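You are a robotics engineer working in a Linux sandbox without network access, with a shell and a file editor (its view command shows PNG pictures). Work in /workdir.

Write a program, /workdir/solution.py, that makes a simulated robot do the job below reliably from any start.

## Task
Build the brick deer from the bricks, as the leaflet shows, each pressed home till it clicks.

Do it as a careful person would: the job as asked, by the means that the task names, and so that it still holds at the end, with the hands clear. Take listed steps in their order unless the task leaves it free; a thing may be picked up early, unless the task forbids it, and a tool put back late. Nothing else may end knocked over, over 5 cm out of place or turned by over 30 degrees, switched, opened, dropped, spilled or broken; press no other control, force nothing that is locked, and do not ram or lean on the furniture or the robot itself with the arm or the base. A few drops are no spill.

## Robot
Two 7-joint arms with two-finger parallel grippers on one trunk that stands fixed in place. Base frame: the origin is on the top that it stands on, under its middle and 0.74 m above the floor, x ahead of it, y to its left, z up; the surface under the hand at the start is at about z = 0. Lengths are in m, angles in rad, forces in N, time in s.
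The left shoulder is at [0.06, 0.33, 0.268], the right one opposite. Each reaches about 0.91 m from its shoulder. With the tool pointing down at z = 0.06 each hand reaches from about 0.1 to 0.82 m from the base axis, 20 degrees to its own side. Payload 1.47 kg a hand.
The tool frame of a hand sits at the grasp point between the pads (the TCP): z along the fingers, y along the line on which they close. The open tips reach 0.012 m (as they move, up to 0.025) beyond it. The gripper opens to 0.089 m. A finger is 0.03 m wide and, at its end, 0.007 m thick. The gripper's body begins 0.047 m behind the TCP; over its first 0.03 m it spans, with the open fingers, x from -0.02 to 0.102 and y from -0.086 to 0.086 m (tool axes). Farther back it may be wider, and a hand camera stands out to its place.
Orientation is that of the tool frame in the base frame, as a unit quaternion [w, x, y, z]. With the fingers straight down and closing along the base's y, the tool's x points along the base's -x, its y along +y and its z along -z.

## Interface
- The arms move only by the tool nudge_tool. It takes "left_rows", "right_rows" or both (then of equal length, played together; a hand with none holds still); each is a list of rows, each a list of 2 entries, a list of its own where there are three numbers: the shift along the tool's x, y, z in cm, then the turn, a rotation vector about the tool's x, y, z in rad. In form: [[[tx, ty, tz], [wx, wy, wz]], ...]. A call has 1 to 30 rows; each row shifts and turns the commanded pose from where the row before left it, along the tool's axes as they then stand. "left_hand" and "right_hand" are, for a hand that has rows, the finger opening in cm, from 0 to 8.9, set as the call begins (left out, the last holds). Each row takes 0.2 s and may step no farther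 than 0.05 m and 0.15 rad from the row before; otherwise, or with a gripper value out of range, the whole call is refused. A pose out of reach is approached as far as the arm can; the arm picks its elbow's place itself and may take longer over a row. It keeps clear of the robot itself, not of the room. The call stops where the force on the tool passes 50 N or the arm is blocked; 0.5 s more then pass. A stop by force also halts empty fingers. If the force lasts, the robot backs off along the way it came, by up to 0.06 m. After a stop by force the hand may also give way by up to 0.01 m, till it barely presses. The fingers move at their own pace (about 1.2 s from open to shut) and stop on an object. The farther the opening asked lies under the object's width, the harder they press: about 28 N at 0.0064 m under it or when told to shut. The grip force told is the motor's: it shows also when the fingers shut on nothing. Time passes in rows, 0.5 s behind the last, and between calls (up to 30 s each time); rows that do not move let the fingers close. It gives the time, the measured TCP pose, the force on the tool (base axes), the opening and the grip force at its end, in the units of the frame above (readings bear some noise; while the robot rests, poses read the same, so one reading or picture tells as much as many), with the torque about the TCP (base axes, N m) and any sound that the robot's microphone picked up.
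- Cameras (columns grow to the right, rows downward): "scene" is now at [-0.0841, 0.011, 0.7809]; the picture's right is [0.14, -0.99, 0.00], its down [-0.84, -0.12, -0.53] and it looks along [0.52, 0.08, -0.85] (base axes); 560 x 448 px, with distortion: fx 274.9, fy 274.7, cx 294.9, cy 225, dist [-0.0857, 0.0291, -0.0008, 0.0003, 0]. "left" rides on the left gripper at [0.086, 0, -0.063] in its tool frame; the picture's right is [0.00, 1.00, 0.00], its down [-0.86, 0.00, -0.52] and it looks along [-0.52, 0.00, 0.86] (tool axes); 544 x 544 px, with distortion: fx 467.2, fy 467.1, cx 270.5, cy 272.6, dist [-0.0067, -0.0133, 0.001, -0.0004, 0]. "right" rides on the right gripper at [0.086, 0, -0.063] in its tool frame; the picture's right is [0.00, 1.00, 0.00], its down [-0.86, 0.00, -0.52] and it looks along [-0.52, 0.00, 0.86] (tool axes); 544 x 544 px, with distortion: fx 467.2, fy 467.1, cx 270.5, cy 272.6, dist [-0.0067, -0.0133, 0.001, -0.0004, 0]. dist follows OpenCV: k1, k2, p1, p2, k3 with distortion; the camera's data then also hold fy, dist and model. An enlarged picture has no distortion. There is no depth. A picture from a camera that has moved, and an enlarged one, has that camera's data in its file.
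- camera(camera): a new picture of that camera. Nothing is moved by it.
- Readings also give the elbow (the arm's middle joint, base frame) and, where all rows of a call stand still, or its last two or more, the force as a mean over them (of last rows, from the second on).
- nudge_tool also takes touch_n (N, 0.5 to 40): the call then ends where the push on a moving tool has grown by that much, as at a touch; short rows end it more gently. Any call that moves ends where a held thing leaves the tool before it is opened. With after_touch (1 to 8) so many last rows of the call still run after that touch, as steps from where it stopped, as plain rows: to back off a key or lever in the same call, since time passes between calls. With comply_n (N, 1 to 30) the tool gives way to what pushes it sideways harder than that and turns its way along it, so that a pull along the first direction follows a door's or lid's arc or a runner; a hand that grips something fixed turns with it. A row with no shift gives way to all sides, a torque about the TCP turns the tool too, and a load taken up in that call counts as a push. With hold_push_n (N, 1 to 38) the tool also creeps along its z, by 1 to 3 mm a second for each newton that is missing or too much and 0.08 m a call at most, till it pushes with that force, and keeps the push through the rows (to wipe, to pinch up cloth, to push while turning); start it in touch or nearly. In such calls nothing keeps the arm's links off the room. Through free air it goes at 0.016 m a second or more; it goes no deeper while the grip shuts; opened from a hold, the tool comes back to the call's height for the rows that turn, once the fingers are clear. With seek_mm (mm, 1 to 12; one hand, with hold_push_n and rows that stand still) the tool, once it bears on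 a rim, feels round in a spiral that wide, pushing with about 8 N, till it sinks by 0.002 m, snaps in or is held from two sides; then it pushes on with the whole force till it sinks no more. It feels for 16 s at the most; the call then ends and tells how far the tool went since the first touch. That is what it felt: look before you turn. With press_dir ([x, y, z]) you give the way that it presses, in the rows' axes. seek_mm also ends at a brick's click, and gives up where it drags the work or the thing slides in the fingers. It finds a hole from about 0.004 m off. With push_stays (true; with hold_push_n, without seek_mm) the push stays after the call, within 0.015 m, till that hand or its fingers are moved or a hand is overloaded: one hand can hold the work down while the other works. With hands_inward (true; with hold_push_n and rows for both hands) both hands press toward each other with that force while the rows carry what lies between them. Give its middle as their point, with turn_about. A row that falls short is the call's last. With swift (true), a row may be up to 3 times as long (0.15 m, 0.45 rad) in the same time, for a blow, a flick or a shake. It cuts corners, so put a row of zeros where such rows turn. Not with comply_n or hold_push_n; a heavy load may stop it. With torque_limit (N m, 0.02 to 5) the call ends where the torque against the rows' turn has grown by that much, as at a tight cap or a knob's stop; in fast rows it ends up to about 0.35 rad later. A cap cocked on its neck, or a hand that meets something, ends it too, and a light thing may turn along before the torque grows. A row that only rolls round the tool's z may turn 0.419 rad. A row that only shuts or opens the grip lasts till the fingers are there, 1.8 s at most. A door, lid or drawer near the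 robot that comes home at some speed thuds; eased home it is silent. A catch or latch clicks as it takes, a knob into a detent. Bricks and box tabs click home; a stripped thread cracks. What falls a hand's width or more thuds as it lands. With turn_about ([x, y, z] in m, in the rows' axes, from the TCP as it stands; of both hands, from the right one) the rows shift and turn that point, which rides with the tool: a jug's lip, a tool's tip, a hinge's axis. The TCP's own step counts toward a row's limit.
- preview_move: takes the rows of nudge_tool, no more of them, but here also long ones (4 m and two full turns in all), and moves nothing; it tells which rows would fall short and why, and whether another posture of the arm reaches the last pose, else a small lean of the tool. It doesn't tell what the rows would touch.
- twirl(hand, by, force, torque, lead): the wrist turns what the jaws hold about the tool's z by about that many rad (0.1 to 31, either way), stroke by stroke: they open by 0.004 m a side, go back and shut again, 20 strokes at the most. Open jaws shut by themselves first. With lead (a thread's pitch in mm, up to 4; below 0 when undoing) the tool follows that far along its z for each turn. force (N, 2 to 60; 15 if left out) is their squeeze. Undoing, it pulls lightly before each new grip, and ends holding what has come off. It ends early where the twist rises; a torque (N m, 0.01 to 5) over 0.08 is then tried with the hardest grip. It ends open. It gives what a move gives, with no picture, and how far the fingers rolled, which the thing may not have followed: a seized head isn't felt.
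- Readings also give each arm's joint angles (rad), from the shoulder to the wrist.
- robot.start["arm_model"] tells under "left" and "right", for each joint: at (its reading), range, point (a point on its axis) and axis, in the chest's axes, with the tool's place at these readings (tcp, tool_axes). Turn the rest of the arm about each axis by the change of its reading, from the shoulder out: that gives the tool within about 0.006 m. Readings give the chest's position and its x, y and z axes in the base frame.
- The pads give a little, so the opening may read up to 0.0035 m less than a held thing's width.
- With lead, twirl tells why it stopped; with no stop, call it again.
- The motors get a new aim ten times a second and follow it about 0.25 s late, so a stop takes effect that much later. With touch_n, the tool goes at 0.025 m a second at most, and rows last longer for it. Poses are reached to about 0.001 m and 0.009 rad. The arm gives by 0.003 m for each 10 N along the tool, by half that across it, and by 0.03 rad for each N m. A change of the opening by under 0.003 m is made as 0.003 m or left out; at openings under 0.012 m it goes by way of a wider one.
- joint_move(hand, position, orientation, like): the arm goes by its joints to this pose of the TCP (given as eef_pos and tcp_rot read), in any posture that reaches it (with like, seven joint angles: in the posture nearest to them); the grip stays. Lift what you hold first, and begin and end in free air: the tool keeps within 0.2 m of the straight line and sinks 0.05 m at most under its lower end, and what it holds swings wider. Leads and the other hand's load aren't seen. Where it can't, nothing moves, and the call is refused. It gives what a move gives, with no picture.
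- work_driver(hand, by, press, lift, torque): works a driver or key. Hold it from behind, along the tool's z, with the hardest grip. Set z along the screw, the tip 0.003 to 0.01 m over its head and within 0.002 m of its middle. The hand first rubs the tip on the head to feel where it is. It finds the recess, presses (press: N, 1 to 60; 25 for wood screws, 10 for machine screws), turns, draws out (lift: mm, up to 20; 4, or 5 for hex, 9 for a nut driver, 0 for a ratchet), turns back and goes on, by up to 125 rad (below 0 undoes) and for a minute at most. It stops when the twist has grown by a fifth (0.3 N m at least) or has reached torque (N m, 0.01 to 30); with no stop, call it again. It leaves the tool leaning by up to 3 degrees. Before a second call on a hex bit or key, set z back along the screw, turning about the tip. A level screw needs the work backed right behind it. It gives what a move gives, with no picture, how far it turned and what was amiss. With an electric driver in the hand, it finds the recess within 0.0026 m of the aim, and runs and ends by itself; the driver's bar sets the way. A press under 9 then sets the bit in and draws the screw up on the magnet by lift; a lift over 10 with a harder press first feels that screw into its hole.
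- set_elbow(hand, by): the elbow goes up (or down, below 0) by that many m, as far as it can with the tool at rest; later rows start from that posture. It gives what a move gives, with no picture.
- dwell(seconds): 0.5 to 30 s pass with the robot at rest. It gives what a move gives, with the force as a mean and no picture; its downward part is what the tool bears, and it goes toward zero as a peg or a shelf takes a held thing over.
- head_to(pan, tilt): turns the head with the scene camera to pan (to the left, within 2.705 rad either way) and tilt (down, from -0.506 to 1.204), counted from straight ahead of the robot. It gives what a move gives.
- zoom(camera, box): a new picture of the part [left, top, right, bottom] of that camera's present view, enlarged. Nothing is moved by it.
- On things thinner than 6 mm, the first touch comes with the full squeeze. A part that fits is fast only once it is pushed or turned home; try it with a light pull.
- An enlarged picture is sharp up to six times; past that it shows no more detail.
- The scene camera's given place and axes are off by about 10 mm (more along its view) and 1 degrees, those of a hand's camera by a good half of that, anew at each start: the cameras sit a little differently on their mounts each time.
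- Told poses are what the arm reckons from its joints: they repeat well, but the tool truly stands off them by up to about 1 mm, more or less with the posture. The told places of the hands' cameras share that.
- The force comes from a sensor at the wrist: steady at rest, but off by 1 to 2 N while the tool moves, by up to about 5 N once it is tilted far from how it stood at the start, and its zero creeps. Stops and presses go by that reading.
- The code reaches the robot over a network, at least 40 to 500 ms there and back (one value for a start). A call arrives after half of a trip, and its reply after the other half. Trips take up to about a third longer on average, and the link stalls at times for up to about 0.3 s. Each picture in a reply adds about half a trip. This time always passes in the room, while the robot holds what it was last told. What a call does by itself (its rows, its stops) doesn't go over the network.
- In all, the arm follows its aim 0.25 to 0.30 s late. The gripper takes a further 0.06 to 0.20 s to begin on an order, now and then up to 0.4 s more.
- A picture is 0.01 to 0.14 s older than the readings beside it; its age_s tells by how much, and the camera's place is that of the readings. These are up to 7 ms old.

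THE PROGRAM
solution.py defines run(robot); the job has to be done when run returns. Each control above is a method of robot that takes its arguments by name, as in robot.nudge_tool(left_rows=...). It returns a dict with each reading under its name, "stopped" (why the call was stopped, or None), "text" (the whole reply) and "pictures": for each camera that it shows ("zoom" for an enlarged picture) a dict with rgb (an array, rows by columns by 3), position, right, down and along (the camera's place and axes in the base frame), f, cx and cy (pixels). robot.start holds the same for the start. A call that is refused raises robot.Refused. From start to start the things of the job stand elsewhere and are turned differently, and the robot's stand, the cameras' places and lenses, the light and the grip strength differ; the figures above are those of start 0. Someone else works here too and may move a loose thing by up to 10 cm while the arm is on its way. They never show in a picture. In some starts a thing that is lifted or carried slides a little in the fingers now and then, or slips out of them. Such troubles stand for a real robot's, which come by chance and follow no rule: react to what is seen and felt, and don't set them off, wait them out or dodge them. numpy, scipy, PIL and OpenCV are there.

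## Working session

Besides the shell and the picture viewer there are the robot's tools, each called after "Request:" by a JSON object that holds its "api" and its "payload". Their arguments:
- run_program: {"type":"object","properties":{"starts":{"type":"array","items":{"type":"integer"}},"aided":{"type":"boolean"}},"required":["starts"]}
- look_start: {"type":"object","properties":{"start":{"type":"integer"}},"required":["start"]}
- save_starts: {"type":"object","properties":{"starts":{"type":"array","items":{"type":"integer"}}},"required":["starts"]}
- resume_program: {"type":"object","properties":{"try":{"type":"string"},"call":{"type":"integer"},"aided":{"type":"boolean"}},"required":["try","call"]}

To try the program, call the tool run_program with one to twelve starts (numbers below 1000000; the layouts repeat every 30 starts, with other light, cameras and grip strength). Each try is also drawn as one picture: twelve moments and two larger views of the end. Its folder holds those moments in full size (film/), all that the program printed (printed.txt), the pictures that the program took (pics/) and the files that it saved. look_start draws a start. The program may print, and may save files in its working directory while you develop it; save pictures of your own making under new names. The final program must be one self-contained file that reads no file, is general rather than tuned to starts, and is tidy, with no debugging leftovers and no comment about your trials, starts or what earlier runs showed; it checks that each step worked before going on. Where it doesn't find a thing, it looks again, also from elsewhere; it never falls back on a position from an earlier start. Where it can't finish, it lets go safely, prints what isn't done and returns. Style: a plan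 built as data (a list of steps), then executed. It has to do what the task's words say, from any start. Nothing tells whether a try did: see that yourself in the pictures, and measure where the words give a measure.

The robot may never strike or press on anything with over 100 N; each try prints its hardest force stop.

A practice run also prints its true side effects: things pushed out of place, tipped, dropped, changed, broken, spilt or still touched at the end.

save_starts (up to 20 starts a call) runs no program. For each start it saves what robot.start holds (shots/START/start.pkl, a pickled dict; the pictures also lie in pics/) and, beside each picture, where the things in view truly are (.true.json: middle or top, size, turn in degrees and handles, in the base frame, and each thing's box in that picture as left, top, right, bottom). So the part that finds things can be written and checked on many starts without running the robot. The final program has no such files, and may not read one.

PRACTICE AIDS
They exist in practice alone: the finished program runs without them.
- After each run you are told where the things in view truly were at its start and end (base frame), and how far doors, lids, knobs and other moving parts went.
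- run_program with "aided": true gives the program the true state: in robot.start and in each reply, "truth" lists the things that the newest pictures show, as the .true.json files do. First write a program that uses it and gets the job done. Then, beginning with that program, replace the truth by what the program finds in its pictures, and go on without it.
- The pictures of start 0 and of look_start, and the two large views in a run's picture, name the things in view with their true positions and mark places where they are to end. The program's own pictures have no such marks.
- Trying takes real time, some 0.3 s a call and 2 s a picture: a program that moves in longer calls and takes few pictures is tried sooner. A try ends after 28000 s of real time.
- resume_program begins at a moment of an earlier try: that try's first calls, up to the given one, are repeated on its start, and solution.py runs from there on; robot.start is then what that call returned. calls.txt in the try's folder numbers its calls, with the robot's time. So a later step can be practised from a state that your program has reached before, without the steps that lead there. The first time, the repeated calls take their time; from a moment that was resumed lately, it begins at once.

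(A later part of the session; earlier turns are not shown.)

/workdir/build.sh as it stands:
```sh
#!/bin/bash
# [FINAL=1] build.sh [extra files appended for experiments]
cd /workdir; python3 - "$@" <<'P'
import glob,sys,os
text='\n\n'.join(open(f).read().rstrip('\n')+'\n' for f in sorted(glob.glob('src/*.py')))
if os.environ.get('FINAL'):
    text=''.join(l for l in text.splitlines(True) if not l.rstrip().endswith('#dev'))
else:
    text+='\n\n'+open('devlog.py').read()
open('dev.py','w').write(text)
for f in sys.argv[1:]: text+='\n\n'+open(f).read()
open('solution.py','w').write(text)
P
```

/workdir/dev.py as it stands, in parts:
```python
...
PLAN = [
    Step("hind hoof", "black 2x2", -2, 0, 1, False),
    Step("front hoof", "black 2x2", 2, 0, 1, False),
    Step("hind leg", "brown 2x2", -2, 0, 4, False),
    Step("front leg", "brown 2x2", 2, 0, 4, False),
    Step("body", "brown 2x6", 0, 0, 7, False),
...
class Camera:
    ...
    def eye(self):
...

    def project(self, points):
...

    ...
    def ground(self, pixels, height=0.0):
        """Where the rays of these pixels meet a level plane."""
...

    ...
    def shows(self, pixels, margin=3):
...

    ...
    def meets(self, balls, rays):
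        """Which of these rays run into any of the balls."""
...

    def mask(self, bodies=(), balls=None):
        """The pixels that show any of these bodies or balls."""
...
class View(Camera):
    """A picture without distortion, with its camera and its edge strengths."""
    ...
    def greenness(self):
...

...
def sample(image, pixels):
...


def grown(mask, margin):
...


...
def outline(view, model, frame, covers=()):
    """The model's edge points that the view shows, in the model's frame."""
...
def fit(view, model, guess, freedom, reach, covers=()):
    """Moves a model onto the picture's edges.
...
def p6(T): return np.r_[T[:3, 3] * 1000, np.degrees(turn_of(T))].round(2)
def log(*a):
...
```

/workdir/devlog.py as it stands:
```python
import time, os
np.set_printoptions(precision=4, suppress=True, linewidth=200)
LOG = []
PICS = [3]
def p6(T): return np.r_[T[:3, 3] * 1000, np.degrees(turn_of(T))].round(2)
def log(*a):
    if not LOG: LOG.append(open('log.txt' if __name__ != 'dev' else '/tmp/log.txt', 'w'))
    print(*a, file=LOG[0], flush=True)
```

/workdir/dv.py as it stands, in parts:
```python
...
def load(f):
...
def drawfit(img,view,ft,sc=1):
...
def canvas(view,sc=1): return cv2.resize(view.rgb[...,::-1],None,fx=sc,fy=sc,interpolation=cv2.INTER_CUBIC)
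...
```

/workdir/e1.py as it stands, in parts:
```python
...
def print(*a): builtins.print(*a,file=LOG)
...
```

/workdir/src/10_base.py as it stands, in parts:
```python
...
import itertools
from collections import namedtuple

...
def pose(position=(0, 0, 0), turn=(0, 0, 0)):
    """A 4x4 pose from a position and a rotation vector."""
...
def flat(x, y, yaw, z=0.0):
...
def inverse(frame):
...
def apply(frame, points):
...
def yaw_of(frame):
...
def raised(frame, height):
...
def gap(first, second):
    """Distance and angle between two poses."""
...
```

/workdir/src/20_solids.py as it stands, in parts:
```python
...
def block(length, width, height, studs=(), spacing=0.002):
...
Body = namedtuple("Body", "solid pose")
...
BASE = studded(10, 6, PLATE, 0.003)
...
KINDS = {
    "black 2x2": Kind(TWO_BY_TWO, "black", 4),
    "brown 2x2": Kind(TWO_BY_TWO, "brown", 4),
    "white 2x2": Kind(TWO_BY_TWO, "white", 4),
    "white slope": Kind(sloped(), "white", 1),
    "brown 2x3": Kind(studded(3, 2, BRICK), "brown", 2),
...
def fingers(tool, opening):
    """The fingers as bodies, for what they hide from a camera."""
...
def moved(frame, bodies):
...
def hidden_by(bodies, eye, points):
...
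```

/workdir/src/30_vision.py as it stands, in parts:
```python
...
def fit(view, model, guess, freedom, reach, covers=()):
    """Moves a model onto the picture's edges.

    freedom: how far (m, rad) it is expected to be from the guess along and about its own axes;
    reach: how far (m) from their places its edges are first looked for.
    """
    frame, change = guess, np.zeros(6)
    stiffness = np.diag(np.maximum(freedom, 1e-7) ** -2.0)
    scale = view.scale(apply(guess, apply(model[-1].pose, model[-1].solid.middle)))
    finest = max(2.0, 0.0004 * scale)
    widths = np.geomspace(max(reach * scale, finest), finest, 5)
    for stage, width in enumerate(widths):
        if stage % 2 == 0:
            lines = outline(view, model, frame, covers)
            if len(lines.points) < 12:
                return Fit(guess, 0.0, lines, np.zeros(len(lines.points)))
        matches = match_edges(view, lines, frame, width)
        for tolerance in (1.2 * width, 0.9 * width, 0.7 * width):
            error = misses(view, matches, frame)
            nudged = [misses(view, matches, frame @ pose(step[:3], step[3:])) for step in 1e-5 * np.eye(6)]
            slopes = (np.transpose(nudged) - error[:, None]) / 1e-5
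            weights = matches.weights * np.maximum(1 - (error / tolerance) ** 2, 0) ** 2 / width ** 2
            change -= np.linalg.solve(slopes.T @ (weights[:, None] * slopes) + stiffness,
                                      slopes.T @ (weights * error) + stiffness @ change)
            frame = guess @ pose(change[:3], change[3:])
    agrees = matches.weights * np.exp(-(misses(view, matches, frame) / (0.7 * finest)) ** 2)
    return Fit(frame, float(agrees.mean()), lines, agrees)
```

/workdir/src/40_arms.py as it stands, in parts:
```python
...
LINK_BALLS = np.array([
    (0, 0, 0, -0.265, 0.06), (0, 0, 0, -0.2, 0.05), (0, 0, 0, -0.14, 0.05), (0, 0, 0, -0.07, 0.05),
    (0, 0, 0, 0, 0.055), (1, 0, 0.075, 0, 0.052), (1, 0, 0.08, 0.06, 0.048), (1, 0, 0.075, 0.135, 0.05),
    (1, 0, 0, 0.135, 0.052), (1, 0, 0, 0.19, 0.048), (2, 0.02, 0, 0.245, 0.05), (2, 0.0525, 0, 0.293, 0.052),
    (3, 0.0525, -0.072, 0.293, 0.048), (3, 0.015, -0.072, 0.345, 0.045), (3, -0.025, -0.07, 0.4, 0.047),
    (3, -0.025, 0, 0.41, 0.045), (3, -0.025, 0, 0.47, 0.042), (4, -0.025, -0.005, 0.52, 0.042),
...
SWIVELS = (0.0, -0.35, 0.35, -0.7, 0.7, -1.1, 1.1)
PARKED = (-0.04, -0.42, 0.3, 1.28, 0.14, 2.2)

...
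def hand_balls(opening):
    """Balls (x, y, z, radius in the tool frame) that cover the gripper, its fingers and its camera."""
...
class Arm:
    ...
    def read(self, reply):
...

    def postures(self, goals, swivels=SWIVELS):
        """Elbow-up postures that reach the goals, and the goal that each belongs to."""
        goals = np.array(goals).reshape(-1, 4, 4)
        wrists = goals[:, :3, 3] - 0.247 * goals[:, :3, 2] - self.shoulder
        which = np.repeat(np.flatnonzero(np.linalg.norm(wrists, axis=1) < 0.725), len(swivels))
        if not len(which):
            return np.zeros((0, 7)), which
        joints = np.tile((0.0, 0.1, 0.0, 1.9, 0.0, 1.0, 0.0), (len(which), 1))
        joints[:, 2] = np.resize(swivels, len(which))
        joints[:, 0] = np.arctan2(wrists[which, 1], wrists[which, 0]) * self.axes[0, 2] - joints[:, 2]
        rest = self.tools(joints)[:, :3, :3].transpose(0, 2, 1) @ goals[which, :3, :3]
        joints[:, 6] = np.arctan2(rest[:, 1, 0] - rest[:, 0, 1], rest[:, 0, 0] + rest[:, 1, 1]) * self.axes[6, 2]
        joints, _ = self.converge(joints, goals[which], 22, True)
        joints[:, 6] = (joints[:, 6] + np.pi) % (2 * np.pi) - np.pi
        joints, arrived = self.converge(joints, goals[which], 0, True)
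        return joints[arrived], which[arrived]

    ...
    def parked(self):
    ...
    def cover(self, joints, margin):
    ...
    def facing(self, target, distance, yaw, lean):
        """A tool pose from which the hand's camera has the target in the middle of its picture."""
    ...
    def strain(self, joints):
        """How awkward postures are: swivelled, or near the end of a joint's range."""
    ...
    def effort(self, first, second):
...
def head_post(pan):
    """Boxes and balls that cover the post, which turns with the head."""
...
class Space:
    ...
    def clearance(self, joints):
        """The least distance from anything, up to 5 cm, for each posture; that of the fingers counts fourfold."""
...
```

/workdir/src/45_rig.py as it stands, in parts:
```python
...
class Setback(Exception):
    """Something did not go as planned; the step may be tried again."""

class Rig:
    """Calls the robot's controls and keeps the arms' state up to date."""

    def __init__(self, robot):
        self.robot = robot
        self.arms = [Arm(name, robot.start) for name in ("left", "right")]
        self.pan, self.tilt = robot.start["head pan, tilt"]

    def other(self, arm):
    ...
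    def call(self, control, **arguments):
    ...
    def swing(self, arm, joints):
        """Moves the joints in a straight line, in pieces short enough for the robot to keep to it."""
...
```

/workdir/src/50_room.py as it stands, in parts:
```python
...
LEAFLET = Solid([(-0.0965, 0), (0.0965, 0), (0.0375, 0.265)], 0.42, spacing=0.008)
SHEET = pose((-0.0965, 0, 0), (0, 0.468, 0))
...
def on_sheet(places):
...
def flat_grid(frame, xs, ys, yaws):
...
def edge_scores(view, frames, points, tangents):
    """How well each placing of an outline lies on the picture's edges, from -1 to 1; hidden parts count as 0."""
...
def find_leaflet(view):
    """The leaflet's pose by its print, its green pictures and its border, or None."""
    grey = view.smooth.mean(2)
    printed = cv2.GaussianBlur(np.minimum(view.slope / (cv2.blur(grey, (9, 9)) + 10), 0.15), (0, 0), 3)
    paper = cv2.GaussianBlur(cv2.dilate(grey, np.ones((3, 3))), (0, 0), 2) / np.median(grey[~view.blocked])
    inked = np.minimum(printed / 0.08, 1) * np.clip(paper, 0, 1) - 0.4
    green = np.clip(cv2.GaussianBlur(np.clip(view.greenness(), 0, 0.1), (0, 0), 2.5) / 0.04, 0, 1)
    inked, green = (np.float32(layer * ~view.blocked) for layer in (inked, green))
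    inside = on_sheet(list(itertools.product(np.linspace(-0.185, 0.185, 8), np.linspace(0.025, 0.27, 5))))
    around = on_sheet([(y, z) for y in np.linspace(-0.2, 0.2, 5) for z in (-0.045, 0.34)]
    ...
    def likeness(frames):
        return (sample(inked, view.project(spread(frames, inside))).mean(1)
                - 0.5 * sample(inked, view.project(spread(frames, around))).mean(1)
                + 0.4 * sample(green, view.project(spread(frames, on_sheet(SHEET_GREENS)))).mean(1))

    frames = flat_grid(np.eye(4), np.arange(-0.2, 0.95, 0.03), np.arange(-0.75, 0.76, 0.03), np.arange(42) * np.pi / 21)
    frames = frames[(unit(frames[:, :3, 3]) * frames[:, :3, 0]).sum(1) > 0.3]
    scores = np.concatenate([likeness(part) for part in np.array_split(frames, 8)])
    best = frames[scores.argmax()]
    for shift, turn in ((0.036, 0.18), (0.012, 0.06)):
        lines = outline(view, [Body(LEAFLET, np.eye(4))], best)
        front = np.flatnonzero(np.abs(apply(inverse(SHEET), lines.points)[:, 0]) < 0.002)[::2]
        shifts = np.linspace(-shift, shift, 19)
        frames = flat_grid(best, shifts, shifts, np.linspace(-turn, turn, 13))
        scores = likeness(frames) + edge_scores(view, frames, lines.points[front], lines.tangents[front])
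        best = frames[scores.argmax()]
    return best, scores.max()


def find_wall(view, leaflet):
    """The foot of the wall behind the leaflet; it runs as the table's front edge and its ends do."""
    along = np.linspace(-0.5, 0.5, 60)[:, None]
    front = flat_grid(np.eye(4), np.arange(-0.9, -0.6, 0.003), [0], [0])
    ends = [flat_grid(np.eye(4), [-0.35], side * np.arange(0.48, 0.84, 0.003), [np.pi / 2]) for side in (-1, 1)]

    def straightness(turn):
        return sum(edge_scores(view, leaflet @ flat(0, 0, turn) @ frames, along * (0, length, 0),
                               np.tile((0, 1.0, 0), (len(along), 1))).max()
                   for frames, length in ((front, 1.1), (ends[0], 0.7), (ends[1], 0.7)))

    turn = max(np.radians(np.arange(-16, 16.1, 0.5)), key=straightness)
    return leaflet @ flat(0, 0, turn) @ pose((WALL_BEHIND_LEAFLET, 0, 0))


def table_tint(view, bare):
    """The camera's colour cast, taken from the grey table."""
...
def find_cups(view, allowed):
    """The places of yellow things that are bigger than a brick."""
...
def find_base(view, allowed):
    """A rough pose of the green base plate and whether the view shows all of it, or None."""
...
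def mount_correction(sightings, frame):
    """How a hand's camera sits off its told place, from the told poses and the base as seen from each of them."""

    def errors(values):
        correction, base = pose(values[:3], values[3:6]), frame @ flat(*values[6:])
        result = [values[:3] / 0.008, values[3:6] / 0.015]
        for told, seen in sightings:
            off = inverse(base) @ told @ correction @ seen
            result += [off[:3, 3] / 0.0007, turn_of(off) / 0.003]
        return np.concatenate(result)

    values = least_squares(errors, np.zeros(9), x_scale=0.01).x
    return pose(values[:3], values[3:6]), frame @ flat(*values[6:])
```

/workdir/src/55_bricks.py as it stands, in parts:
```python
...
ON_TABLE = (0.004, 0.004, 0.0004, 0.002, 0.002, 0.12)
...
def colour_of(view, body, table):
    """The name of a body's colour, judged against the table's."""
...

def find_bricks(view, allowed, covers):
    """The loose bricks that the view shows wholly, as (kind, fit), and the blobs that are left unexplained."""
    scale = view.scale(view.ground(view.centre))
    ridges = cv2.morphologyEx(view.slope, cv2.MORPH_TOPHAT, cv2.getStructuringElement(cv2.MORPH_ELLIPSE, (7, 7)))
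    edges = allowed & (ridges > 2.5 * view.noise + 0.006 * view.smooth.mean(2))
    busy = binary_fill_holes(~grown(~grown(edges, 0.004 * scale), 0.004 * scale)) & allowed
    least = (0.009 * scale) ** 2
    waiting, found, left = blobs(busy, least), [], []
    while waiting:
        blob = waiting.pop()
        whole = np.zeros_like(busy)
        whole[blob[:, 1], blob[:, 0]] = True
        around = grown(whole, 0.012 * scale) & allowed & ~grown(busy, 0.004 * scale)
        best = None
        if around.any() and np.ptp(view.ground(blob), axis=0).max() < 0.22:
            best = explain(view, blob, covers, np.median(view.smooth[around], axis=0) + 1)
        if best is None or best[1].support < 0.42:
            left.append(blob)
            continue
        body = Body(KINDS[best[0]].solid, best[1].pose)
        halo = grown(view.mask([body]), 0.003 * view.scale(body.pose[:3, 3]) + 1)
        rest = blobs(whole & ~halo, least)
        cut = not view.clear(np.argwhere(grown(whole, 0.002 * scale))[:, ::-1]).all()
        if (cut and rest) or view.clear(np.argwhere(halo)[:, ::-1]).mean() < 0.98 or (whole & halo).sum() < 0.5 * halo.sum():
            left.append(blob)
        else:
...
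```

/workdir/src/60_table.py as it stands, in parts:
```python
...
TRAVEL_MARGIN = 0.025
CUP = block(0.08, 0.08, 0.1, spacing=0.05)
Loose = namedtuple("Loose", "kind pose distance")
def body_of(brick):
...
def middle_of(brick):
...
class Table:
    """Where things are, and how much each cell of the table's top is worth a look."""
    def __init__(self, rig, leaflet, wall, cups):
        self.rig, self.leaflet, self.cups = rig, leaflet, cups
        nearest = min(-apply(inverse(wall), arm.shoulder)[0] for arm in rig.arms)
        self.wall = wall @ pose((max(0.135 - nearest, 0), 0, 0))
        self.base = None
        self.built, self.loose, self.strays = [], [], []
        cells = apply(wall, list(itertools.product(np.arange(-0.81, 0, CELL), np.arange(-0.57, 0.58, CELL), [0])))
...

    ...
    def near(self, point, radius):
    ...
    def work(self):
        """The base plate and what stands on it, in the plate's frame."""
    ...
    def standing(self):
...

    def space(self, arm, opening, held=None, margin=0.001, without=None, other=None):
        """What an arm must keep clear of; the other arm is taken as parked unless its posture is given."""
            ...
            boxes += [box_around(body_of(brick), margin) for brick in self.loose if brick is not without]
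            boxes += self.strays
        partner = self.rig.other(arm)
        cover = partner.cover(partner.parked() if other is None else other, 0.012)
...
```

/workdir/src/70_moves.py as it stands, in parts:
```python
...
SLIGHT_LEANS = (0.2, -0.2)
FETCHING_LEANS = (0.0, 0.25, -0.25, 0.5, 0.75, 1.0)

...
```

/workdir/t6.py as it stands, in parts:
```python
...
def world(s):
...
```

```bash
cd /workdir && python3 - <<'P'
s=open('src/60_table.py').read()
s=s.replace("self.built, self.loose, self.strays = [], [], []","self.built, self.loose = [], []").replace("            boxes += self.strays\n","")
s=s.replace('''    def space(self, arm,''','''    def furniture(self):
        """The leaflet, the cups and the post's foot, for what they hide from a camera."""
        post = [Body(block(*2 * np.add(box.half, 0.008), spacing=0.03), raised(box.pose, -box.half[2] - 0.008))
                for box in head_post(self.rig.pan)[0]]
        return [Body(LEAFLET, self.leaflet)] + [Body(CUP, cup) for cup in self.cups] + post

    def links(self, arm, joints):
        """Balls that cover what a hand's camera can see of the robot, apart from its own fingers."""
        partner = self.rig.other(arm)
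        return np.vstack([head_post(self.rig.pan)[1], arm.cover(joints, 0.012)[:18], partner.cover(partner.joints, 0.012)])

    def missing(self, steps):
        """The kinds of brick that these steps need more of than are known to lie about."""
        return Counter(step.kind for step in steps) - Counter(brick.kind for brick in self.loose)

    def forget(self, brick):
        self.loose = [known for known in self.loose if known is not brick]

    def space(self, arm,''')
open('src/60_table.py','w').write(s)
s=open('src/10_base.py').read()
s=s.replace("from collections import namedtuple","from collections import Counter, namedtuple")
s+='''

def nearest(frames, frame):
    """The one of these poses that is turned least against a given one."""
    return max(frames, key=lambda other: (other[:3, :3] * frame[:3, :3]).sum())
'''
open('src/10_base.py','w').write(s)
s=open('src/60_table.py').read()
s=s.replace('''        nearest = min(-apply(inverse(wall), arm.shoulder)[0] for arm in rig.arms)
        self.wall = wall @ pose((max(0.135 - nearest, 0), 0, 0))''','''        beside = min(-apply(inverse(wall), arm.shoulder)[0] for arm in rig.arms)
        self.wall = wall @ pose((max(0.135 - beside, 0), 0, 0))''')
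open('src/60_table.py','w').write(s)
s=open('src/20_solids.py').read()
s=s.replace("nearest","closest")
open('src/20_solids.py','w').write(s)
s=open('src/40_arms.py').read()
s=s.replace('''        wrists = goals[:, :3, 3] - 0.247 * goals[:, :3, 2] - self.shoulder
        which''','''        wrists = self.wrists(goals)
        which''').replace("np.linalg.norm(wrists, axis=1) < 0.725","np.linalg.norm(wrists, axis=1) < WRIST_REACH")
s=s.replace('''    def postures(self''','''    def wrists(self, goals):
        return goals[:, :3, 3] - 0.247 * goals[:, :3, 2] - self.shoulder

    def postures(self''').replace("PARKED = (","WRIST_REACH = 0.725\nPARKED = (")
open('src/40_arms.py','w').write(s)
s=open('src/50_room.py').read()
old=s[s.index("    best = frames[scores.argmax()]\n    for shift, turn in"):s.index("def find_wall")]
new='''    return settle_leaflet(view, frames[scores.argmax()], 0.18, likeness)


def settle_leaflet(view, frame, turn, likeness=lambda frames: 0):
    """Searches about a pose for the one whose border lies best on the edges; gives it and its score."""
    for share in (1, 0.25):
        lines = outline(view, [Body(LEAFLET, np.eye(4))], frame)
        front = np.flatnonzero(np.abs(apply(inverse(SHEET), lines.points)[:, 0]) < 0.002)[::2]
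        if len(front) < 10:
            return frame, 0.0
        shifts = share * np.linspace(-0.036, 0.036, 25)
        frames = flat_grid(frame, shifts, shifts, share * np.linspace(-turn, turn, 15))
        scores = likeness(frames) + edge_scores(view, frames, lines.points[front], lines.tangents[front])
        frame = frames[scores.argmax()]
    return frame, scores.max()


'''
s=s.replace(old,new).replace('''and its border, or None."""''','''and its border, and its score."""''')
s=s.replace('''    values = least_squares(errors, np.zeros(9), x_scale=0.01).x
    return pose(values[:3], values[3:6]), frame @ flat(*values[6:])''','''    solved = least_squares(errors, np.zeros(9), x_scale=0.01)
    return pose(solved.x[:3], solved.x[3:6]), frame @ flat(*solved.x[6:]), np.abs(solved.fun).max()''')
s=s.replace('''from the told poses and the base as seen from each of them."""''','''from the told poses and the base as seen from each of them.

    Also gives the base's pose, and the worst misfit in units of what is to be expected.
    """''')
open('src/50_room.py','w').write(s)
s=open('src/70_moves.py').read()
s=s.replace("FETCHING_LEANS = (0.0, 0.25, -0.25, 0.5, 0.75, 1.0)","FETCHING_LEANS = (0.0, 0.25, -0.25, 0.5, 0.75, 1.0, 1.2)")
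open('src/70_moves.py','w').write(s)
P
cat > src/65_lookout.py <<'E'
# ---------------------------------------------------------------- moving about and looking

VIEW_YAWS = np.arange(8) * np.pi / 4
PLUMB = 0.54
LYING_BASE = (0.004, 0.004, 0.0004, 0.002, 0.002, 0.03)
SEARCH_VIEWS = 14


def travel(table, arm, joints):
    """Takes an arm to a posture through free air, after parking the other one."""
    partner = table.rig.other(arm)
    legs = [(arm, joints)]
    if np.abs(partner.joints - partner.parked()).max() > 0.4:
        legs.insert(0, (partner, partner.parked()))
    for mover, goal in legs:
        space = table.space(mover, mover.opening, mover.held, TRAVEL_MARGIN, other=table.rig.other(mover).joints)
        route = next(filter(None, (space.route(mover.joints, goal, attempt) for attempt in range(4))), None)
        if route is None:
            raise Setback(f"there is no clear way for the {mover.name} arm")
        for posture in route:
            table.rig.swing(mover, posture)
        log("  travel", mover.name, len(route), np.abs(mover.joints - goal).max().round(2), space.clearance(np.array([mover.joints, goal])))  #dev


def scene_view(rig):
    """The scene camera's picture, with its colour cast removed and the robot blocked out."""
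    picture = rig.picture("scene")
    plain = View(picture)
    ahead = (np.abs(plain.ground(plain.pixels())[..., :2] - (0.3, 0)) < (0.15, 0.2)).all(-1)
    view = View(picture, tint=table_tint(plain, ahead))
    view.blocked = view.mask(balls=np.vstack([head_post(rig.pan)[1]] + [arm.cover(arm.joints, 0.015) for arm in rig.arms]))
    return view


def look_over_room(rig):
    """Raises both arms out of the scene camera's way, and finds the leaflet, the wall and the cup."""
    for arm in rig.arms:
        rig.swing(arm, arm.parked())
    view = scene_view(rig)
    leaflet, score = find_leaflet(view)
    for pan in (0.0, -0.6, 0.6):
        if score < 0.9:
            rig.call("head_to", pan=pan, tilt=1.0)
            view = scene_view(rig)
            leaflet, score = find_leaflet(view)
    log("leaflet", p6(leaflet), score)  #dev
    if score < 0.7:
        raise Setback("the leaflet is not to be seen")
    wall = find_wall(view, leaflet)
    local = apply(inverse(wall), view.ground(view.pixels()))
    top = (local[..., 0] < 0.15) & (local[..., 0] > -0.85) & (np.abs(local[..., 1]) < 0.85) & ~view.blocked
    return Table(rig, leaflet, wall, find_cups(view, top & ~grown(view.mask([Body(LEAFLET, leaflet)]), 6))), view


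def sharpness(distances):
    """How well bricks are told apart from these distances, from 0 to 1."""
    return np.interp(distances, (0.2, 0.45, 0.6, 0.8), (0.98, 0.9, 0.5, 0.0))


class Lookout:
    """Looks for things and keeps what is known of the table up to date."""

    def __init__(self, rig, table):
        self.rig, self.table = rig, table
        self.chance = np.random.default_rng(0)

    def look(self, arm, box=None):
        view = self.rig.look(arm, box)
        bodies = fingers(arm.tool, arm.opening) + self.table.furniture()
        view.blocked = grown(view.mask(bodies, self.table.links(arm, arm.joints)), 5)
        return view

    def open_top(self, view):
        return self.table.covers(view.ground(view.pixels())) & ~view.blocked

    def vantage(self, arms, aims, distances, points, weights, leans=(PLUMB, 0.2), avoid=()):
        """Moves one of the arms to where its camera sees most of the weighted points; gives that arm."""
        options = []
        for arm in arms:
            goals = np.array([arm.facing(*way) for way in itertools.product(aims, distances, VIEW_YAWS, leans)])
            goals = goals[np.linalg.norm(arm.wrists(goals), axis=1) < WRIST_REACH - 0.02]
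            hidden = arm.camera(np.eye(4)).mask(fingers(np.eye(4), arm.opening))

            def worth(tool, arm=arm, hidden=hidden):
                camera = arm.camera(tool)
                pixels = camera.project(points)
                columns, rows = np.clip(pixels, 0, camera.shape - 1).astype(int).T
                shown = camera.shows(pixels, 35) & ~hidden[rows, columns]
                novelty = min([gap(tool, used)[1] / 2 for used in avoid] + [1]) + 0.05
                return weights * shown * sharpness(np.linalg.norm(points - camera.eye, axis=1)) * novelty

            goals = goals[np.argsort([-worth(goal).sum() for goal in goals])[:90]]
            joints, which = arm.postures(goals, (0.0, 0.5, -0.5))
            if not len(which):
                continue
            free = self.table.space(arm, arm.opening, arm.held, TRAVEL_MARGIN).clearance(joints) > 0.02
            handicaps = np.exp(-0.04 * arm.effort(arm.joints, joints) - 0.15 * arm.strain(joints)) * free
            for goal in np.unique(which[free])[:40]:
                best = np.argmax(handicaps * (which == goal))
                camera = arm.camera(goals[goal])
                blocked = hidden_by(self.table.furniture() + self.table.standing(), camera.eye, points)
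                blocked |= camera.meets(self.table.links(arm, joints[best])[:-len(hand_balls(0)) - len(LINK_BALLS)],
                                        points - camera.eye)
                options.append((worth(goals[goal])[~blocked].sum() * handicaps[best], arm, joints[best]))
        for gain, arm, joints in sorted(options, key=lambda option: -option[0])[:1]:
            if gain > 0:
                travel(self.table, arm, joints)
                return arm
        raise Setback("there is no place to look from")

    def take_hints(self, view):
        """Takes the base's rough pose, and where else something lies, from the scene camera."""
        table = self.table
        view.blocked |= grown(view.mask(table.furniture()), 3)
        allowed = self.open_top(view)
        base = find_base(view, allowed)
        if base is not None:
            table.base = base[0] if table.base is None else nearest([base[0], base[0] @ flat(0, 0, np.pi)], table.base)
            allowed &= ~grown(view.mask(table.standing()), 3)
        pixels = view.project(table.cells)
        marked = sample(np.float32(grown(sharp_edges(view) & allowed, 3)), pixels)
        table.interest = np.where(sample(np.float32(allowed), pixels) > 0.5, 0.03 + 2 * marked, 0.3)
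        return base is not None

    def green_misfit(self, view, base):
        """The area (cm2) in which the view's green and the base's pose disagree."""
        scale = view.scale(base[:3, 3])
        plate = view.mask([Body(BASE, base)])
        judged = self.open_top(view) & ~grown(view.mask(moved(base, self.table.built)), 0.004 * scale)
        green = cv2.morphologyEx(np.uint8(view.greenness() > 0.07), cv2.MORPH_OPEN, np.ones((3, 3))) > 0
        margin = 0.005 * scale
        wrong = (green & ~grown(plate, margin)) | (~grown(~plate, margin) & ~grown(green, margin))
        return (wrong & judged).sum() / (0.01 * scale) ** 2

    def fit_base(self, view, freedom=LYING_BASE):
        """Finds the base, with what stands on it, in a view that shows all of it; gives the fit or None."""
        rough = find_base(view, self.open_top(view))
        if rough is None or not rough[1]:
            return None
        turns = [rough[0], rough[0] @ flat(0, 0, np.pi)]
        turns = turns if len(self.table.built) % 2 or len(self.table.built) > 5 else [nearest(turns, self.table.base)]
        found = max((fit(view, self.table.work(), turn, freedom, 0.004) for turn in turns), key=merit)
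        log("  base fit", p6(found.pose), round(found.support, 2), round(self.green_misfit(view, found.pose), 1))  #dev
        return found if found.support > 0.35 and self.green_misfit(view, found.pose) < 4 else None

    def face_base(self, arms, avoid=()):
        corners = apply(self.table.base, BASE.corners * (1.15, 1.25, 0) + (0, 0, 0.011))
        return self.vantage(arms, [self.table.base[:3, 3]], (0.27, 0.33, 0.42, 0.52), corners, 1.0, (PLUMB, 0.2, 0.9), avoid)

    def spot_base(self):
        """Looks for the base with the scene camera."""
        for arm in self.rig.arms:
            if np.abs(arm.joints - arm.parked()).max() > 0.4:
                travel(self.table, arm, arm.parked())
        for pan in (None, 0.0, -0.6, 0.6):
            if pan is not None:
                self.rig.call("head_to", pan=pan, tilt=1.0)
            if self.take_hints(scene_view(self.rig)):
                return
        raise Setback("the base plate is not to be seen")

    def calibrate(self, arm):
        """Finds how the hand's camera sits and what its colour cast is, from three views of the base."""
        sightings, tools = [], []
        for _ in range(8):
            self.face_base([arm], tools[-2:])
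            tools.append(arm.tool)
            if len(tools) == 1:
                view = self.look(arm)
                arm.tint = table_tint(view, self.open_top(view))
            view = self.look(arm)
            found = self.fit_base(view, (0.005, 0.005, 0.008, 0.02, 0.02, 0.03))
            if found is None:
                self.spot_base()
                continue
            sightings = sightings[-2:] + [(view.told, inverse(view.pose) @ found.pose)]
            self.table.base = flat(found.pose[0, 3], found.pose[1, 3], yaw_of(found.pose))
            if len(sightings) == 3:
                correction, base, misfit = mount_correction(sightings, self.table.base)
                log("calibrated", arm.name, p6(correction), p6(base), round(misfit, 1), arm.tint)  #dev
                if misfit < 4:
                    arm.correction, self.table.base = correction, base
                    return
        raise Setback(f"the {arm.name} hand's camera could not be calibrated")

    def study_leaflet(self):
        """Looks at the leaflet from near by, to keep clear of it by a small margin."""
        table = self.table
        border = on_sheet(list(itertools.product((-0.225, 0, 0.225), (-0.01, 0.15, 0.31))))
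        border = apply(table.leaflet, border - (0.04, 0, 0) + (0, 0, 0.02))
        arm = self.vantage(self.rig.arms, [border.mean(0)], (0.45, 0.52, 0.6), border, 1.0, (-0.3, 0.0, PLUMB, 1.0))
        view = self.rig.look(arm)
        view.blocked = grown(view.mask(fingers(arm.tool, arm.opening), table.links(arm, arm.joints)), 5)
        leaflet, score = settle_leaflet(view, table.leaflet, 0.08)
        log("leaflet", p6(leaflet), score)  #dev
        if score > 0.3:
            table.leaflet = leaflet

    def locate_base(self):
        """Finds the base again after it was moved."""
        for _ in range(3):
            found = self.fit_base(self.look(self.face_base(self.rig.arms)))
            if found is not None:
                self.table.base = flat(found.pose[0, 3], found.pose[1, 3], yaw_of(found.pose))
                return
            self.spot_base()
        raise Setback("the base plate could not be found again")

    def recheck(self, view, brick, allowed):
        """Fits a brick again near where it was; gives it, or None if it is not there."""
        solid = KINDS[brick.kind].solid
        covers = self.table.standing() + [body_of(other) for other in self.table.loose if other is not brick]
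        found = fit(view, [Body(solid, np.eye(4))], brick.pose, ON_TABLE, 0.004, covers)
        body = Body(solid, found.pose)
        inside, scale = view.mask([body]), view.scale(found.pose[:3, 3])
        around = grown(inside, 0.016 * scale) & ~grown(inside, 0.006 * scale) & allowed
        if found.support < 0.42 or not around.any():
            return None
        if colour_of(view, body, np.median(view.smooth[around], axis=0) + 1) != KINDS[brick.kind].colour:
            return None
        return Loose(brick.kind, found.pose, np.linalg.norm(found.pose[:3, 3] - view.eye))

    def survey(self, arm):
        """Takes a picture and notes the loose bricks in it; gives the view."""
        table = self.table
        view = self.look(arm)
        if arm.held is not None:
            view.blocked |= grown(view.mask(moved(arm.tool, [arm.held])), 20)
        misfit = self.green_misfit(view, table.base)
        if misfit > 4:
            log("  green misfit", misfit)  #dev
            raise BaseMoved("the base plate is not where it was")
        allowed = self.open_top(view) & ~grown(view.mask(table.standing()), 0.003 * view.scale(table.base[:3, 3]) + 2)
        found, left = find_bricks(view, allowed, table.standing())
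        fresh = [Loose(kind, seen.pose, np.linalg.norm(seen.pose[:3, 3] - view.eye)) for kind, seen in found]
        puzzling = np.zeros_like(allowed)
        for blob in left:
            puzzling[blob[:, 1], blob[:, 0]] = True
        pixels = view.project(table.cells)
        distances = np.linalg.norm(table.cells - view.eye, axis=1)
        shown = sample(np.float32(~grown(~allowed, 4)), pixels) > 0.5
        doubtful = sample(np.float32(grown(puzzling, 8)), pixels) > 0.5
        table.interest[shown] *= 1 - sharpness(distances[shown])
        table.interest[doubtful] = np.maximum(table.interest, table.patience)[doubtful]
        table.patience[doubtful & shown] *= 0.4
        kept = [self.reconcile(view, allowed, puzzling, brick, fresh) for brick in table.loose]
        table.loose = [brick for brick in kept if brick is not None] + fresh
        log("  survey", arm.name, len(found), len(left), "known", len(table.loose), "green", round(misfit, 1))  #dev
        return view

    def reconcile(self, view, allowed, puzzling, brick, fresh):
        """What is to be kept of a known brick after a new view; removes poorer sightings of it from fresh."""
        middle = middle_of(brick)
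        distance = np.linalg.norm(middle - view.eye)
        poorer = distance > max(0.3, 1.3 * brick.distance)
        for i, other in enumerate(fresh):
            if np.linalg.norm(middle_of(other) - middle) < 0.018:
                if poorer:
                    del fresh[i]
                return brick if poorer else None
        pixels = np.round(view.project(apply(brick.pose, KINDS[brick.kind].solid.corners))).astype(int)
        inside = view.mask([body_of(brick)])
        if not view.shows(pixels).all() or allowed[inside].mean() < 0.7:
            return brick
        if puzzling[inside].mean() > 0.15:
            return brick if distance > 0.3 else self.recheck(view, brick, allowed)
        again = self.recheck(view, brick, allowed)
        if again is None:
            log("  gone", brick.kind, p6(brick.pose))  #dev
            self.table.interest[self.table.near(middle, 0.13)] += 0.5
        return again

    def search(self, steps, views=SEARCH_VIEWS):
        """Looks about until the bricks for these steps are known; tells whether they are."""
        table = self.table
        for _ in range(views):
            if not table.missing(steps):
                break
            aims = table.cells[self.chance.choice(len(table.cells), 10, p=table.interest / table.interest.sum())]
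            self.survey(self.vantage(self.rig.arms, aims, (0.25, 0.42), table.cells + (0, 0, 0.011), table.interest))
        return not table.missing(steps)
E
python3 - <<'P'
s=open('/workdir/src/55_bricks.py').read()
old=s[s.index("    ridges = cv2"):s.index("    busy = ")]
s=s.replace(old,"    edges = allowed & sharp_edges(view)\n")
s=s.replace('''def find_bricks(''','''def sharp_edges(view):
    """The pixels on edges that are sharper than a shadow's."""
    ridges = cv2.morphologyEx(view.slope, cv2.MORPH_TOPHAT, cv2.getStructuringElement(cv2.MORPH_ELLIPSE, (7, 7)))
    return ridges > 2.5 * view.noise + 0.006 * view.smooth.mean(2)


def find_bricks(''')
open('/workdir/src/55_bricks.py','w').write(s)
s=open('/workdir/src/45_rig.py').read()
s=s.replace('''class Rig:''','''class BaseMoved(Setback):
    """The base plate has to be found again."""


class Rig:''')
open('/workdir/src/45_rig.py','w').write(s)
P
cat > e3.py <<'E'
def run(robot):
    rig = Rig(robot); t0 = time.time()
    table, view = look_over_room(rig)
    lo = Lookout(rig, table)
    if not lo.take_hints(view): lo.spot_base()
    for a in rig.arms: lo.calibrate(a)
    lo.study_leaflet()
    log(lo.search(PLAN), table.missing(PLAN), time.time() - t0)
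    for b in table.loose: log(b.kind, p6(b.pose), round(b.distance, 2))
E
./build.sh e3.py; python3 -c "import solution"
```

```text
(no output)
```

Request:
{"api": "run_program", "payload": {"starts": [0,13]}}

```text
start 0: the program crashed; ended at 69 s after 34 calls; force stops 0; side effects: none; picture: runs/018_start0/film.png
truly, at the start (base frame, m): green base plate middle [0.468, 0.031, 0.005], turned 8.0 degrees; black two-by-two brick middle [0.276, 0.102, 0.012], turned -90.0 degrees; black two-by-two brick middle [0.648, 0.003, 0.012], turned 15.0 degrees; brown two-by-two brick middle [0.197, 0.099, 0.012], turned -179.0 degrees; brown two-by-two brick middle [0.838, -0.197, 0.012], turned 128.0 degrees; brown two-by-six brick middle [0.212, -0.011, 0.012], turned 40.0 degrees; white two-by-two sloped brick middle [0.635, 0.242, 0.012], turned -117.0 degrees; white two-by-two brick middle [0.675, -0.059, 0.012], turned -5.0 degrees; brown two-by-two brick middle [0.614, -0.115, 0.012], turned -20.0 degrees; brown two-by-three brick middle [0.757, -0.084, 0.012], turned -57.0 degrees; brown two-by-four building plate middle [0.5, -0.116, 0.005], turned -19.0 degrees; beige one-by-two brick middle [0.735, -0.012, 0.012], turned -51.0 degrees; beige one-by-two brick middle [0.455, 0.172, 0.012], turned 44.0 degrees; beige one-by-four building plate middle [0.403, -0.161, 0.005], turned 116.0 degrees; beige one-by-four building plate middle [0.743, 0.126, 0.005], turned -24.0 degrees; leaflet middle [0.434, -0.35, 0.133], turned 178.0 degrees
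truly, at the end (base frame, m): green base plate middle [0.468, 0.031, 0.005], turned 8.0 degrees; black two-by-two brick middle [0.276, 0.102, 0.012], turned -90.0 degrees; black two-by-two brick middle [0.648, 0.003, 0.012], turned 15.0 degrees; brown two-by-two brick middle [0.197, 0.099, 0.012], turned -179.0 degrees; brown two-by-two brick middle [0.838, -0.197, 0.012], turned 128.0 degrees; brown two-by-six brick middle [0.212, -0.011, 0.012], turned 40.0 degrees; white two-by-two sloped brick middle [0.635, 0.242, 0.012], turned -117.0 degrees; white two-by-two brick middle [0.675, -0.059, 0.012], turned -5.0 degrees; brown two-by-two brick middle [0.614, -0.115, 0.012], turned -20.0 degrees; brown two-by-three brick middle [0.757, -0.084, 0.012], turned -57.0 degrees; brown two-by-four building plate middle [0.5, -0.116, 0.005], turned -19.0 degrees; beige one-by-two brick middle [0.735, -0.012, 0.012], turned -51.0 degrees; beige one-by-two brick middle [0.455, 0.172, 0.012], turned 44.0 degrees; beige one-by-four building plate middle [0.403, -0.161, 0.005], turned 116.0 degrees; beige one-by-four building plate middle [0.743, 0.126, 0.005], turned -24.0 degrees; leaflet middle [0.434, -0.35, 0.133], turned 178.0 degrees
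Traceback (most recent call last):
  File "solution.py", line 1512, in run
    for a in rig.arms: lo.calibrate(a)
                       ~~~~~~~~~~~~^^^
  File "solution.py", line 1284, in calibrate
    raise Setback(f"the {arm.name} hand's camera could not be calibrated")
<run_path>.Setback: the right hand's camera could not be calibrated

start 13: the program crashed; ended at 55 s after 31 calls; force stops 0; side effects: none; picture: runs/018_start13/film.png
truly, at the start (base frame, m): green base plate middle [0.473, -0.078, 0.005], turned -178.0 degrees; black two-by-two brick middle [0.242, 0.169, 0.012], turned -46.0 degrees; black two-by-two brick middle [0.771, -0.004, 0.012], turned -126.0 degrees; brown two-by-two brick middle [0.393, 0.17, 0.012], turned 53.0 degrees; brown two-by-two brick middle [0.722, -0.218, 0.012], turned 67.0 degrees; brown two-by-six brick middle [0.302, -0.081, 0.012], turned -36.0 degrees; white two-by-two sloped brick middle [0.891, -0.204, 0.012], turned 79.0 degrees; white two-by-two brick middle [0.809, -0.085, 0.012], turned -123.0 degrees; brown two-by-two brick middle [0.678, -0.149, 0.012], turned -126.0 degrees; brown two-by-three brick middle [0.55, 0.019, 0.012], turned 44.0 degrees; brown two-by-four building plate middle [0.195, -0.043, 0.005], turned 82.0 degrees; beige one-by-two brick middle [0.676, -0.041, 0.012], turned -150.0 degrees; beige one-by-two brick middle [0.49, 0.078, 0.012], turned 12.0 degrees; beige one-by-four building plate middle [0.466, 0.158, 0.005], turned 96.0 degrees; beige one-by-four building plate middle [0.64, 0.194, 0.005], turned -158.0 degrees; leaflet middle [0.446, -0.335, 0.133], turned -172.0 degrees
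truly, at the end (base frame, m): green base plate middle [0.473, -0.078, 0.005], turned -178.0 degrees; black two-by-two brick middle [0.242, 0.169, 0.012], turned -46.0 degrees; black two-by-two brick middle [0.771, -0.004, 0.012], turned -126.0 degrees; brown two-by-two brick middle [0.393, 0.17, 0.012], turned 53.0 degrees; brown two-by-six brick middle [0.302, -0.081, 0.012], turned -36.0 degrees; brown two-by-three brick middle [0.55, 0.019, 0.012], turned 44.0 degrees; brown two-by-four building plate middle [0.195, -0.043, 0.005], turned 82.0 degrees; beige one-by-two brick middle [0.49, 0.078, 0.012], turned 12.0 degrees; beige one-by-four building plate middle [0.466, 0.158, 0.005], turned 96.0 degrees; beige one-by-four building plate middle [0.64, 0.194, 0.005], turned -158.0 degrees; leaflet middle [0.446, -0.335, 0.133], turned -172.0 degrees
Traceback (most recent call last):
  File "solution.py", line 1512, in run
    for a in rig.arms: lo.calibrate(a)
                       ~~~~~~~~~~~~^^^
  File "solution.py", line 1284, in calibrate
    raise Setback(f"the {arm.name} hand's camera could not be calibrated")
<run_path>.Setback: the right hand's camera could not be calibrated
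```

```bash
cd /workdir && cat runs/018_start0/log.txt; ls runs/018_start0/pics | grep png | tr '\n' ' '
```

```text
leaflet [ 452.04 -354.26    0.     -0.     -0.    -90.97] 1.1158414503831486
  travel left 1 0.04 [0.05 0.05]
  base fit [463.82  32.86  -0.22  -0.25  -0.17   7.64] 0.86 0.0
  travel left 1 0.02 [0.05 0.05]
  base fit [467.42  25.27  -0.64  -0.47   0.18   7.68] 0.85 0.0
  travel left 1 0.03 [0.05 0.05]
  base fit [472.06  29.81  -0.64  -0.42  -0.19   7.66] 0.81 0.0
calibrated left [-5.12  1.2  -0.41  0.17  0.15 -1.26] [467.42  29.7    0.     0.     0.     8.91] 1.5 [1.0244 1.     0.9756]
  travel left 1 0.0 [0.05 0.05]
  travel right 1 0.04 [0.05 0.05]
  base fit [475.72  34.03  -0.22  -0.09   0.09   7.86] 0.92 0.0
  travel right 1 0.01 [0.05 0.05]
  base fit [465.09  25.89   0.78  -0.46  -0.5    7.95] 0.88 0.0
  travel right 1 0.03 [0.05 0.05]
  base fit [462.34  35.14  -0.59  -3.09   0.1    7.94] 0.69 0.0
calibrated right [-6.55 -8.85 -0.55 -1.18  0.04 -0.49] [468.66  31.96   0.     0.     0.     8.39] 11.2 [1.0196 0.9804 1.    ]
  travel right 1 0.03 [0.05 0.05]
  base fit [475.7   33.84   0.86   0.19   0.15   7.9 ] 0.85 0.0
calibrated right [-5.33 -9.4  -0.56 -1.26 -0.18  0.15] [468.65  31.9    0.     0.     0.     7.73] 10.7 [1.0196 0.9804 1.    ]
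  travel right 1 0.02 [0.05 0.05]
  base fit [465.51  25.82  -1.48  -0.46  -0.24   7.76] 0.89 0.0
calibrated right [-5.09 -8.96 -0.53 -1.18 -0.21  0.63] [468.62  31.87   0.     0.     0.     7.25] 11.1 [1.0196 0.9804 1.    ]
  travel right 1 0.01 [0.05 0.05]
  base fit [462.56  35.38  -0.98  -3.11  -0.09   7.86] 0.68 0.0
calibrated right [-5.27 -9.   -0.68 -1.18 -0.15  0.76] [468.65  31.94   0.     0.     0.     7.11] 11.2 [1.0196 0.9804 1.    ]
  travel right 1 0.09 [0.05 0.05]
  base fit [475.75  33.69   0.99   0.16   0.14   7.89] 0.85 0.0
calibrated right [-5.27 -9.02 -0.66 -1.17 -0.15  0.76] [468.68  31.89   0.     0.     0.     7.11] 11.3 [1.0196 0.9804 1.    ]
  travel right 1 0.06 [0.05 0.05]
  base fit [465.32  25.72  -1.38  -0.47  -0.23   7.77] 0.89 0.0
calibrated right [-5.27 -9.07 -0.61 -1.17 -0.15  0.77] [468.62  31.86   0.     0.     0.     7.1 ] 11.3 [1.0196 0.9804 1.    ]
000_left.png 000_right.png 000_scene.png 006_scene.png 008_left.png 009_left.png 012_left.png 014_left.png 019_right.png 020_right.png 023_right.png 026_right.png 029_right.png 033_right.png 036_right.png 039_right.png 043_right.png 
```

```bash
cd /workdir && python3 - <<'P'
s=open('src/65_lookout.py').read()
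s=s.replace('''        found = max((fit(view, self.table.work(), turn, freedom, 0.004) for turn in turns), key=merit)
''','''        level = freedom[:3] + (0.0001, 0.0001, 0.03)
        found = max((fit(view, self.table.work(), turn, level, 0.004) for turn in turns), key=merit)
        found = fit(view, self.table.work(), found.pose, freedom, 0.001)
''').replace("corners, 1.0, (PLUMB, 0.2, 0.9), avoid)","corners, 1.0, (0.0, 0.9), avoid)")
open('src/65_lookout.py','w').write(s)
P
./build.sh e3.py; cat > t7.py <<'E'
from t6 import *
rig,t,pl=world(0); lo=Lookout(rig,t)
for f in ('020','023','026'):
    a=rig.arms[1]; v=View(load(f'runs/018_start0/pics/{f}_right.png')); v.blocked=grown(v.mask(fingers(v.told@inverse(a.mount),.089)+t.furniture()),5)
    ft=lo.fit_base(v,(0.005, 0.005, 0.008, 0.02, 0.02, 0.03)); print(p6(ft.pose),ft.support)
E
python3 t7.py
```

```text
[475.72  34.03  -0.22  -0.1    0.09   7.86] 0.9237660446425758
[465.09  25.88   0.78  -0.47  -0.5    7.95] 0.875085817747149
[462.09  36.74  -5.39  -0.54  -0.51   7.66] 0.6161046847886774
```

```bash
cd /workdir && cat >> t7.py <<'E'
im=canvas(v,3); im=np.uint8(np.clip(im*2.0,0,255)); drawfit(im,v,ft,3); c=(v.project(ft.pose[:3,3])*3).astype(int); cv2.imwrite('/tmp/a.png',im[max(c[1]-450,0):c[1]+450,max(c[0]-550,0):c[0]+550])
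r=find_base(v,lo.open_top(v)); print(p6(r[0]))
E
python3 t7.py | tail -1
```

```text
[462.31  35.11   0.     0.     0.     7.79]
```

View /tmp/a.png

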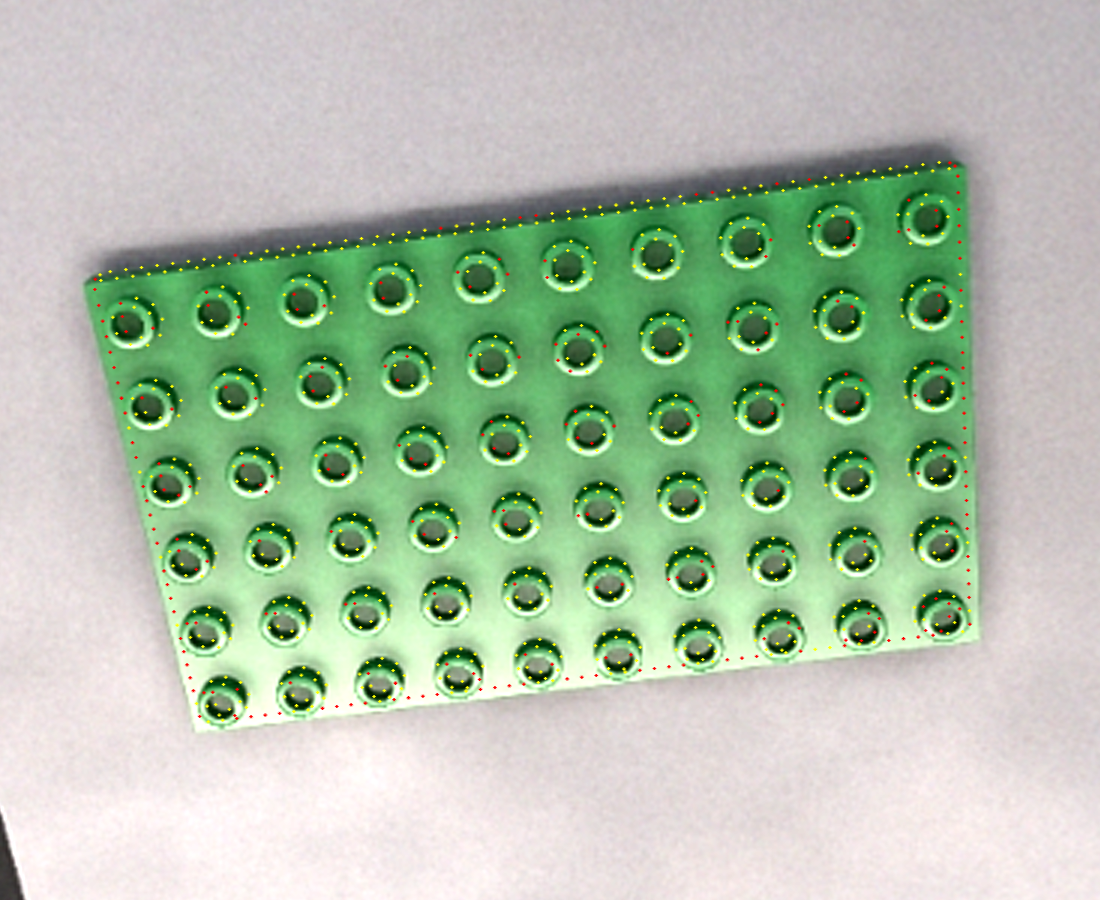

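```bash
cd /workdir && python3 - <<'P'
s=open('src/30_vision.py').read()
s=s.replace('''            weights = matches.weights * np.maximum(1 - (error / tolerance) ** 2, 0) ** 2 / width ** 2
''','''            weights = matches.weights * np.maximum(1 - (error / tolerance) ** 2, 0) ** 2 / width ** 2
            if width > 0.0015 * scale and stage < 3:
                weights[lines.on_stud] *= 0.15 * min(1, (~lines.on_stud).sum() / (lines.on_stud.sum() + 1) + 0.02)
''')
open('src/30_vision.py','w').write(s)
P
./build.sh e3.py; python3 t7.py | head -3; export OMP_NUM_THREADS=1 OPENBLAS_NUM_THREADS=1; python3 t5.py | tail -25
```

```text
[475.72  34.03  -0.22  -0.1    0.09   7.86] 0.9237668520874994
[465.09  25.88   0.78  -0.47  -0.5    7.95] 0.8750824107510067
[462.28  35.63   0.69  -0.51   0.23   7.94] 0.7695925230935681Traceback (most recent call last):
  File "/workdir/t5.py", line 23, in <module>
    C,B=mount_correction(sg,base) if sg else (np.eye(4),base)
    ^^^
ValueError: too many values to unpack (expected 2)
```

```bash
cd /workdir && sed -i 's/C,B=mount_correction(sg,base) if/C,B=mount_correction(sg,base)[:2] if/' t5.py && (OMP_NUM_THREADS=1 OPENBLAS_NUM_THREADS=1 python3 t5.py > /tmp/t5.out 2>&1 &)
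ls runs/011_*/ ; sed -n 1,60p runs/011_start0/calls.txt | cut -c1-220 | tail -30; tail -20 runs/011_start0/printed.txt | cut -c1-400
```

```text
calls.txt
film
film.png
log.txt
pics
printed.txt
solution.py
31 42.7 s nudge_tool
32 43.0 s zoom
33 44.7 s nudge_tool
34 47.8 s nudge_tool
35 48.1 s zoom
36 50.4 s nudge_tool
37 50.7 s zoom
38 52.4 s nudge_tool
39 52.8 s zoom
40 54.5 s nudge_tool
41 57.2 s nudge_tool
42 57.5 s zoom
43 59.6 s nudge_tool
44 61.4 s nudge_tool
45 63.3 s nudge_tool
46 65.2 s nudge_tool
47 66.8 s nudge_tool
48 69.5 s nudge_tool
49 69.8 s zoom
50 71.9 s nudge_tool
51 73.6 s nudge_tool
52 73.9 s camera
53 76.5 s nudge_tool
54 76.9 s camera
55 78.7 s nudge_tool
56 80.4 s nudge_tool
57 82.4 s nudge_tool
58 84.1 s nudge_tool
59 86.6 s nudge_tool
60 88.2 s nudge_tool
```

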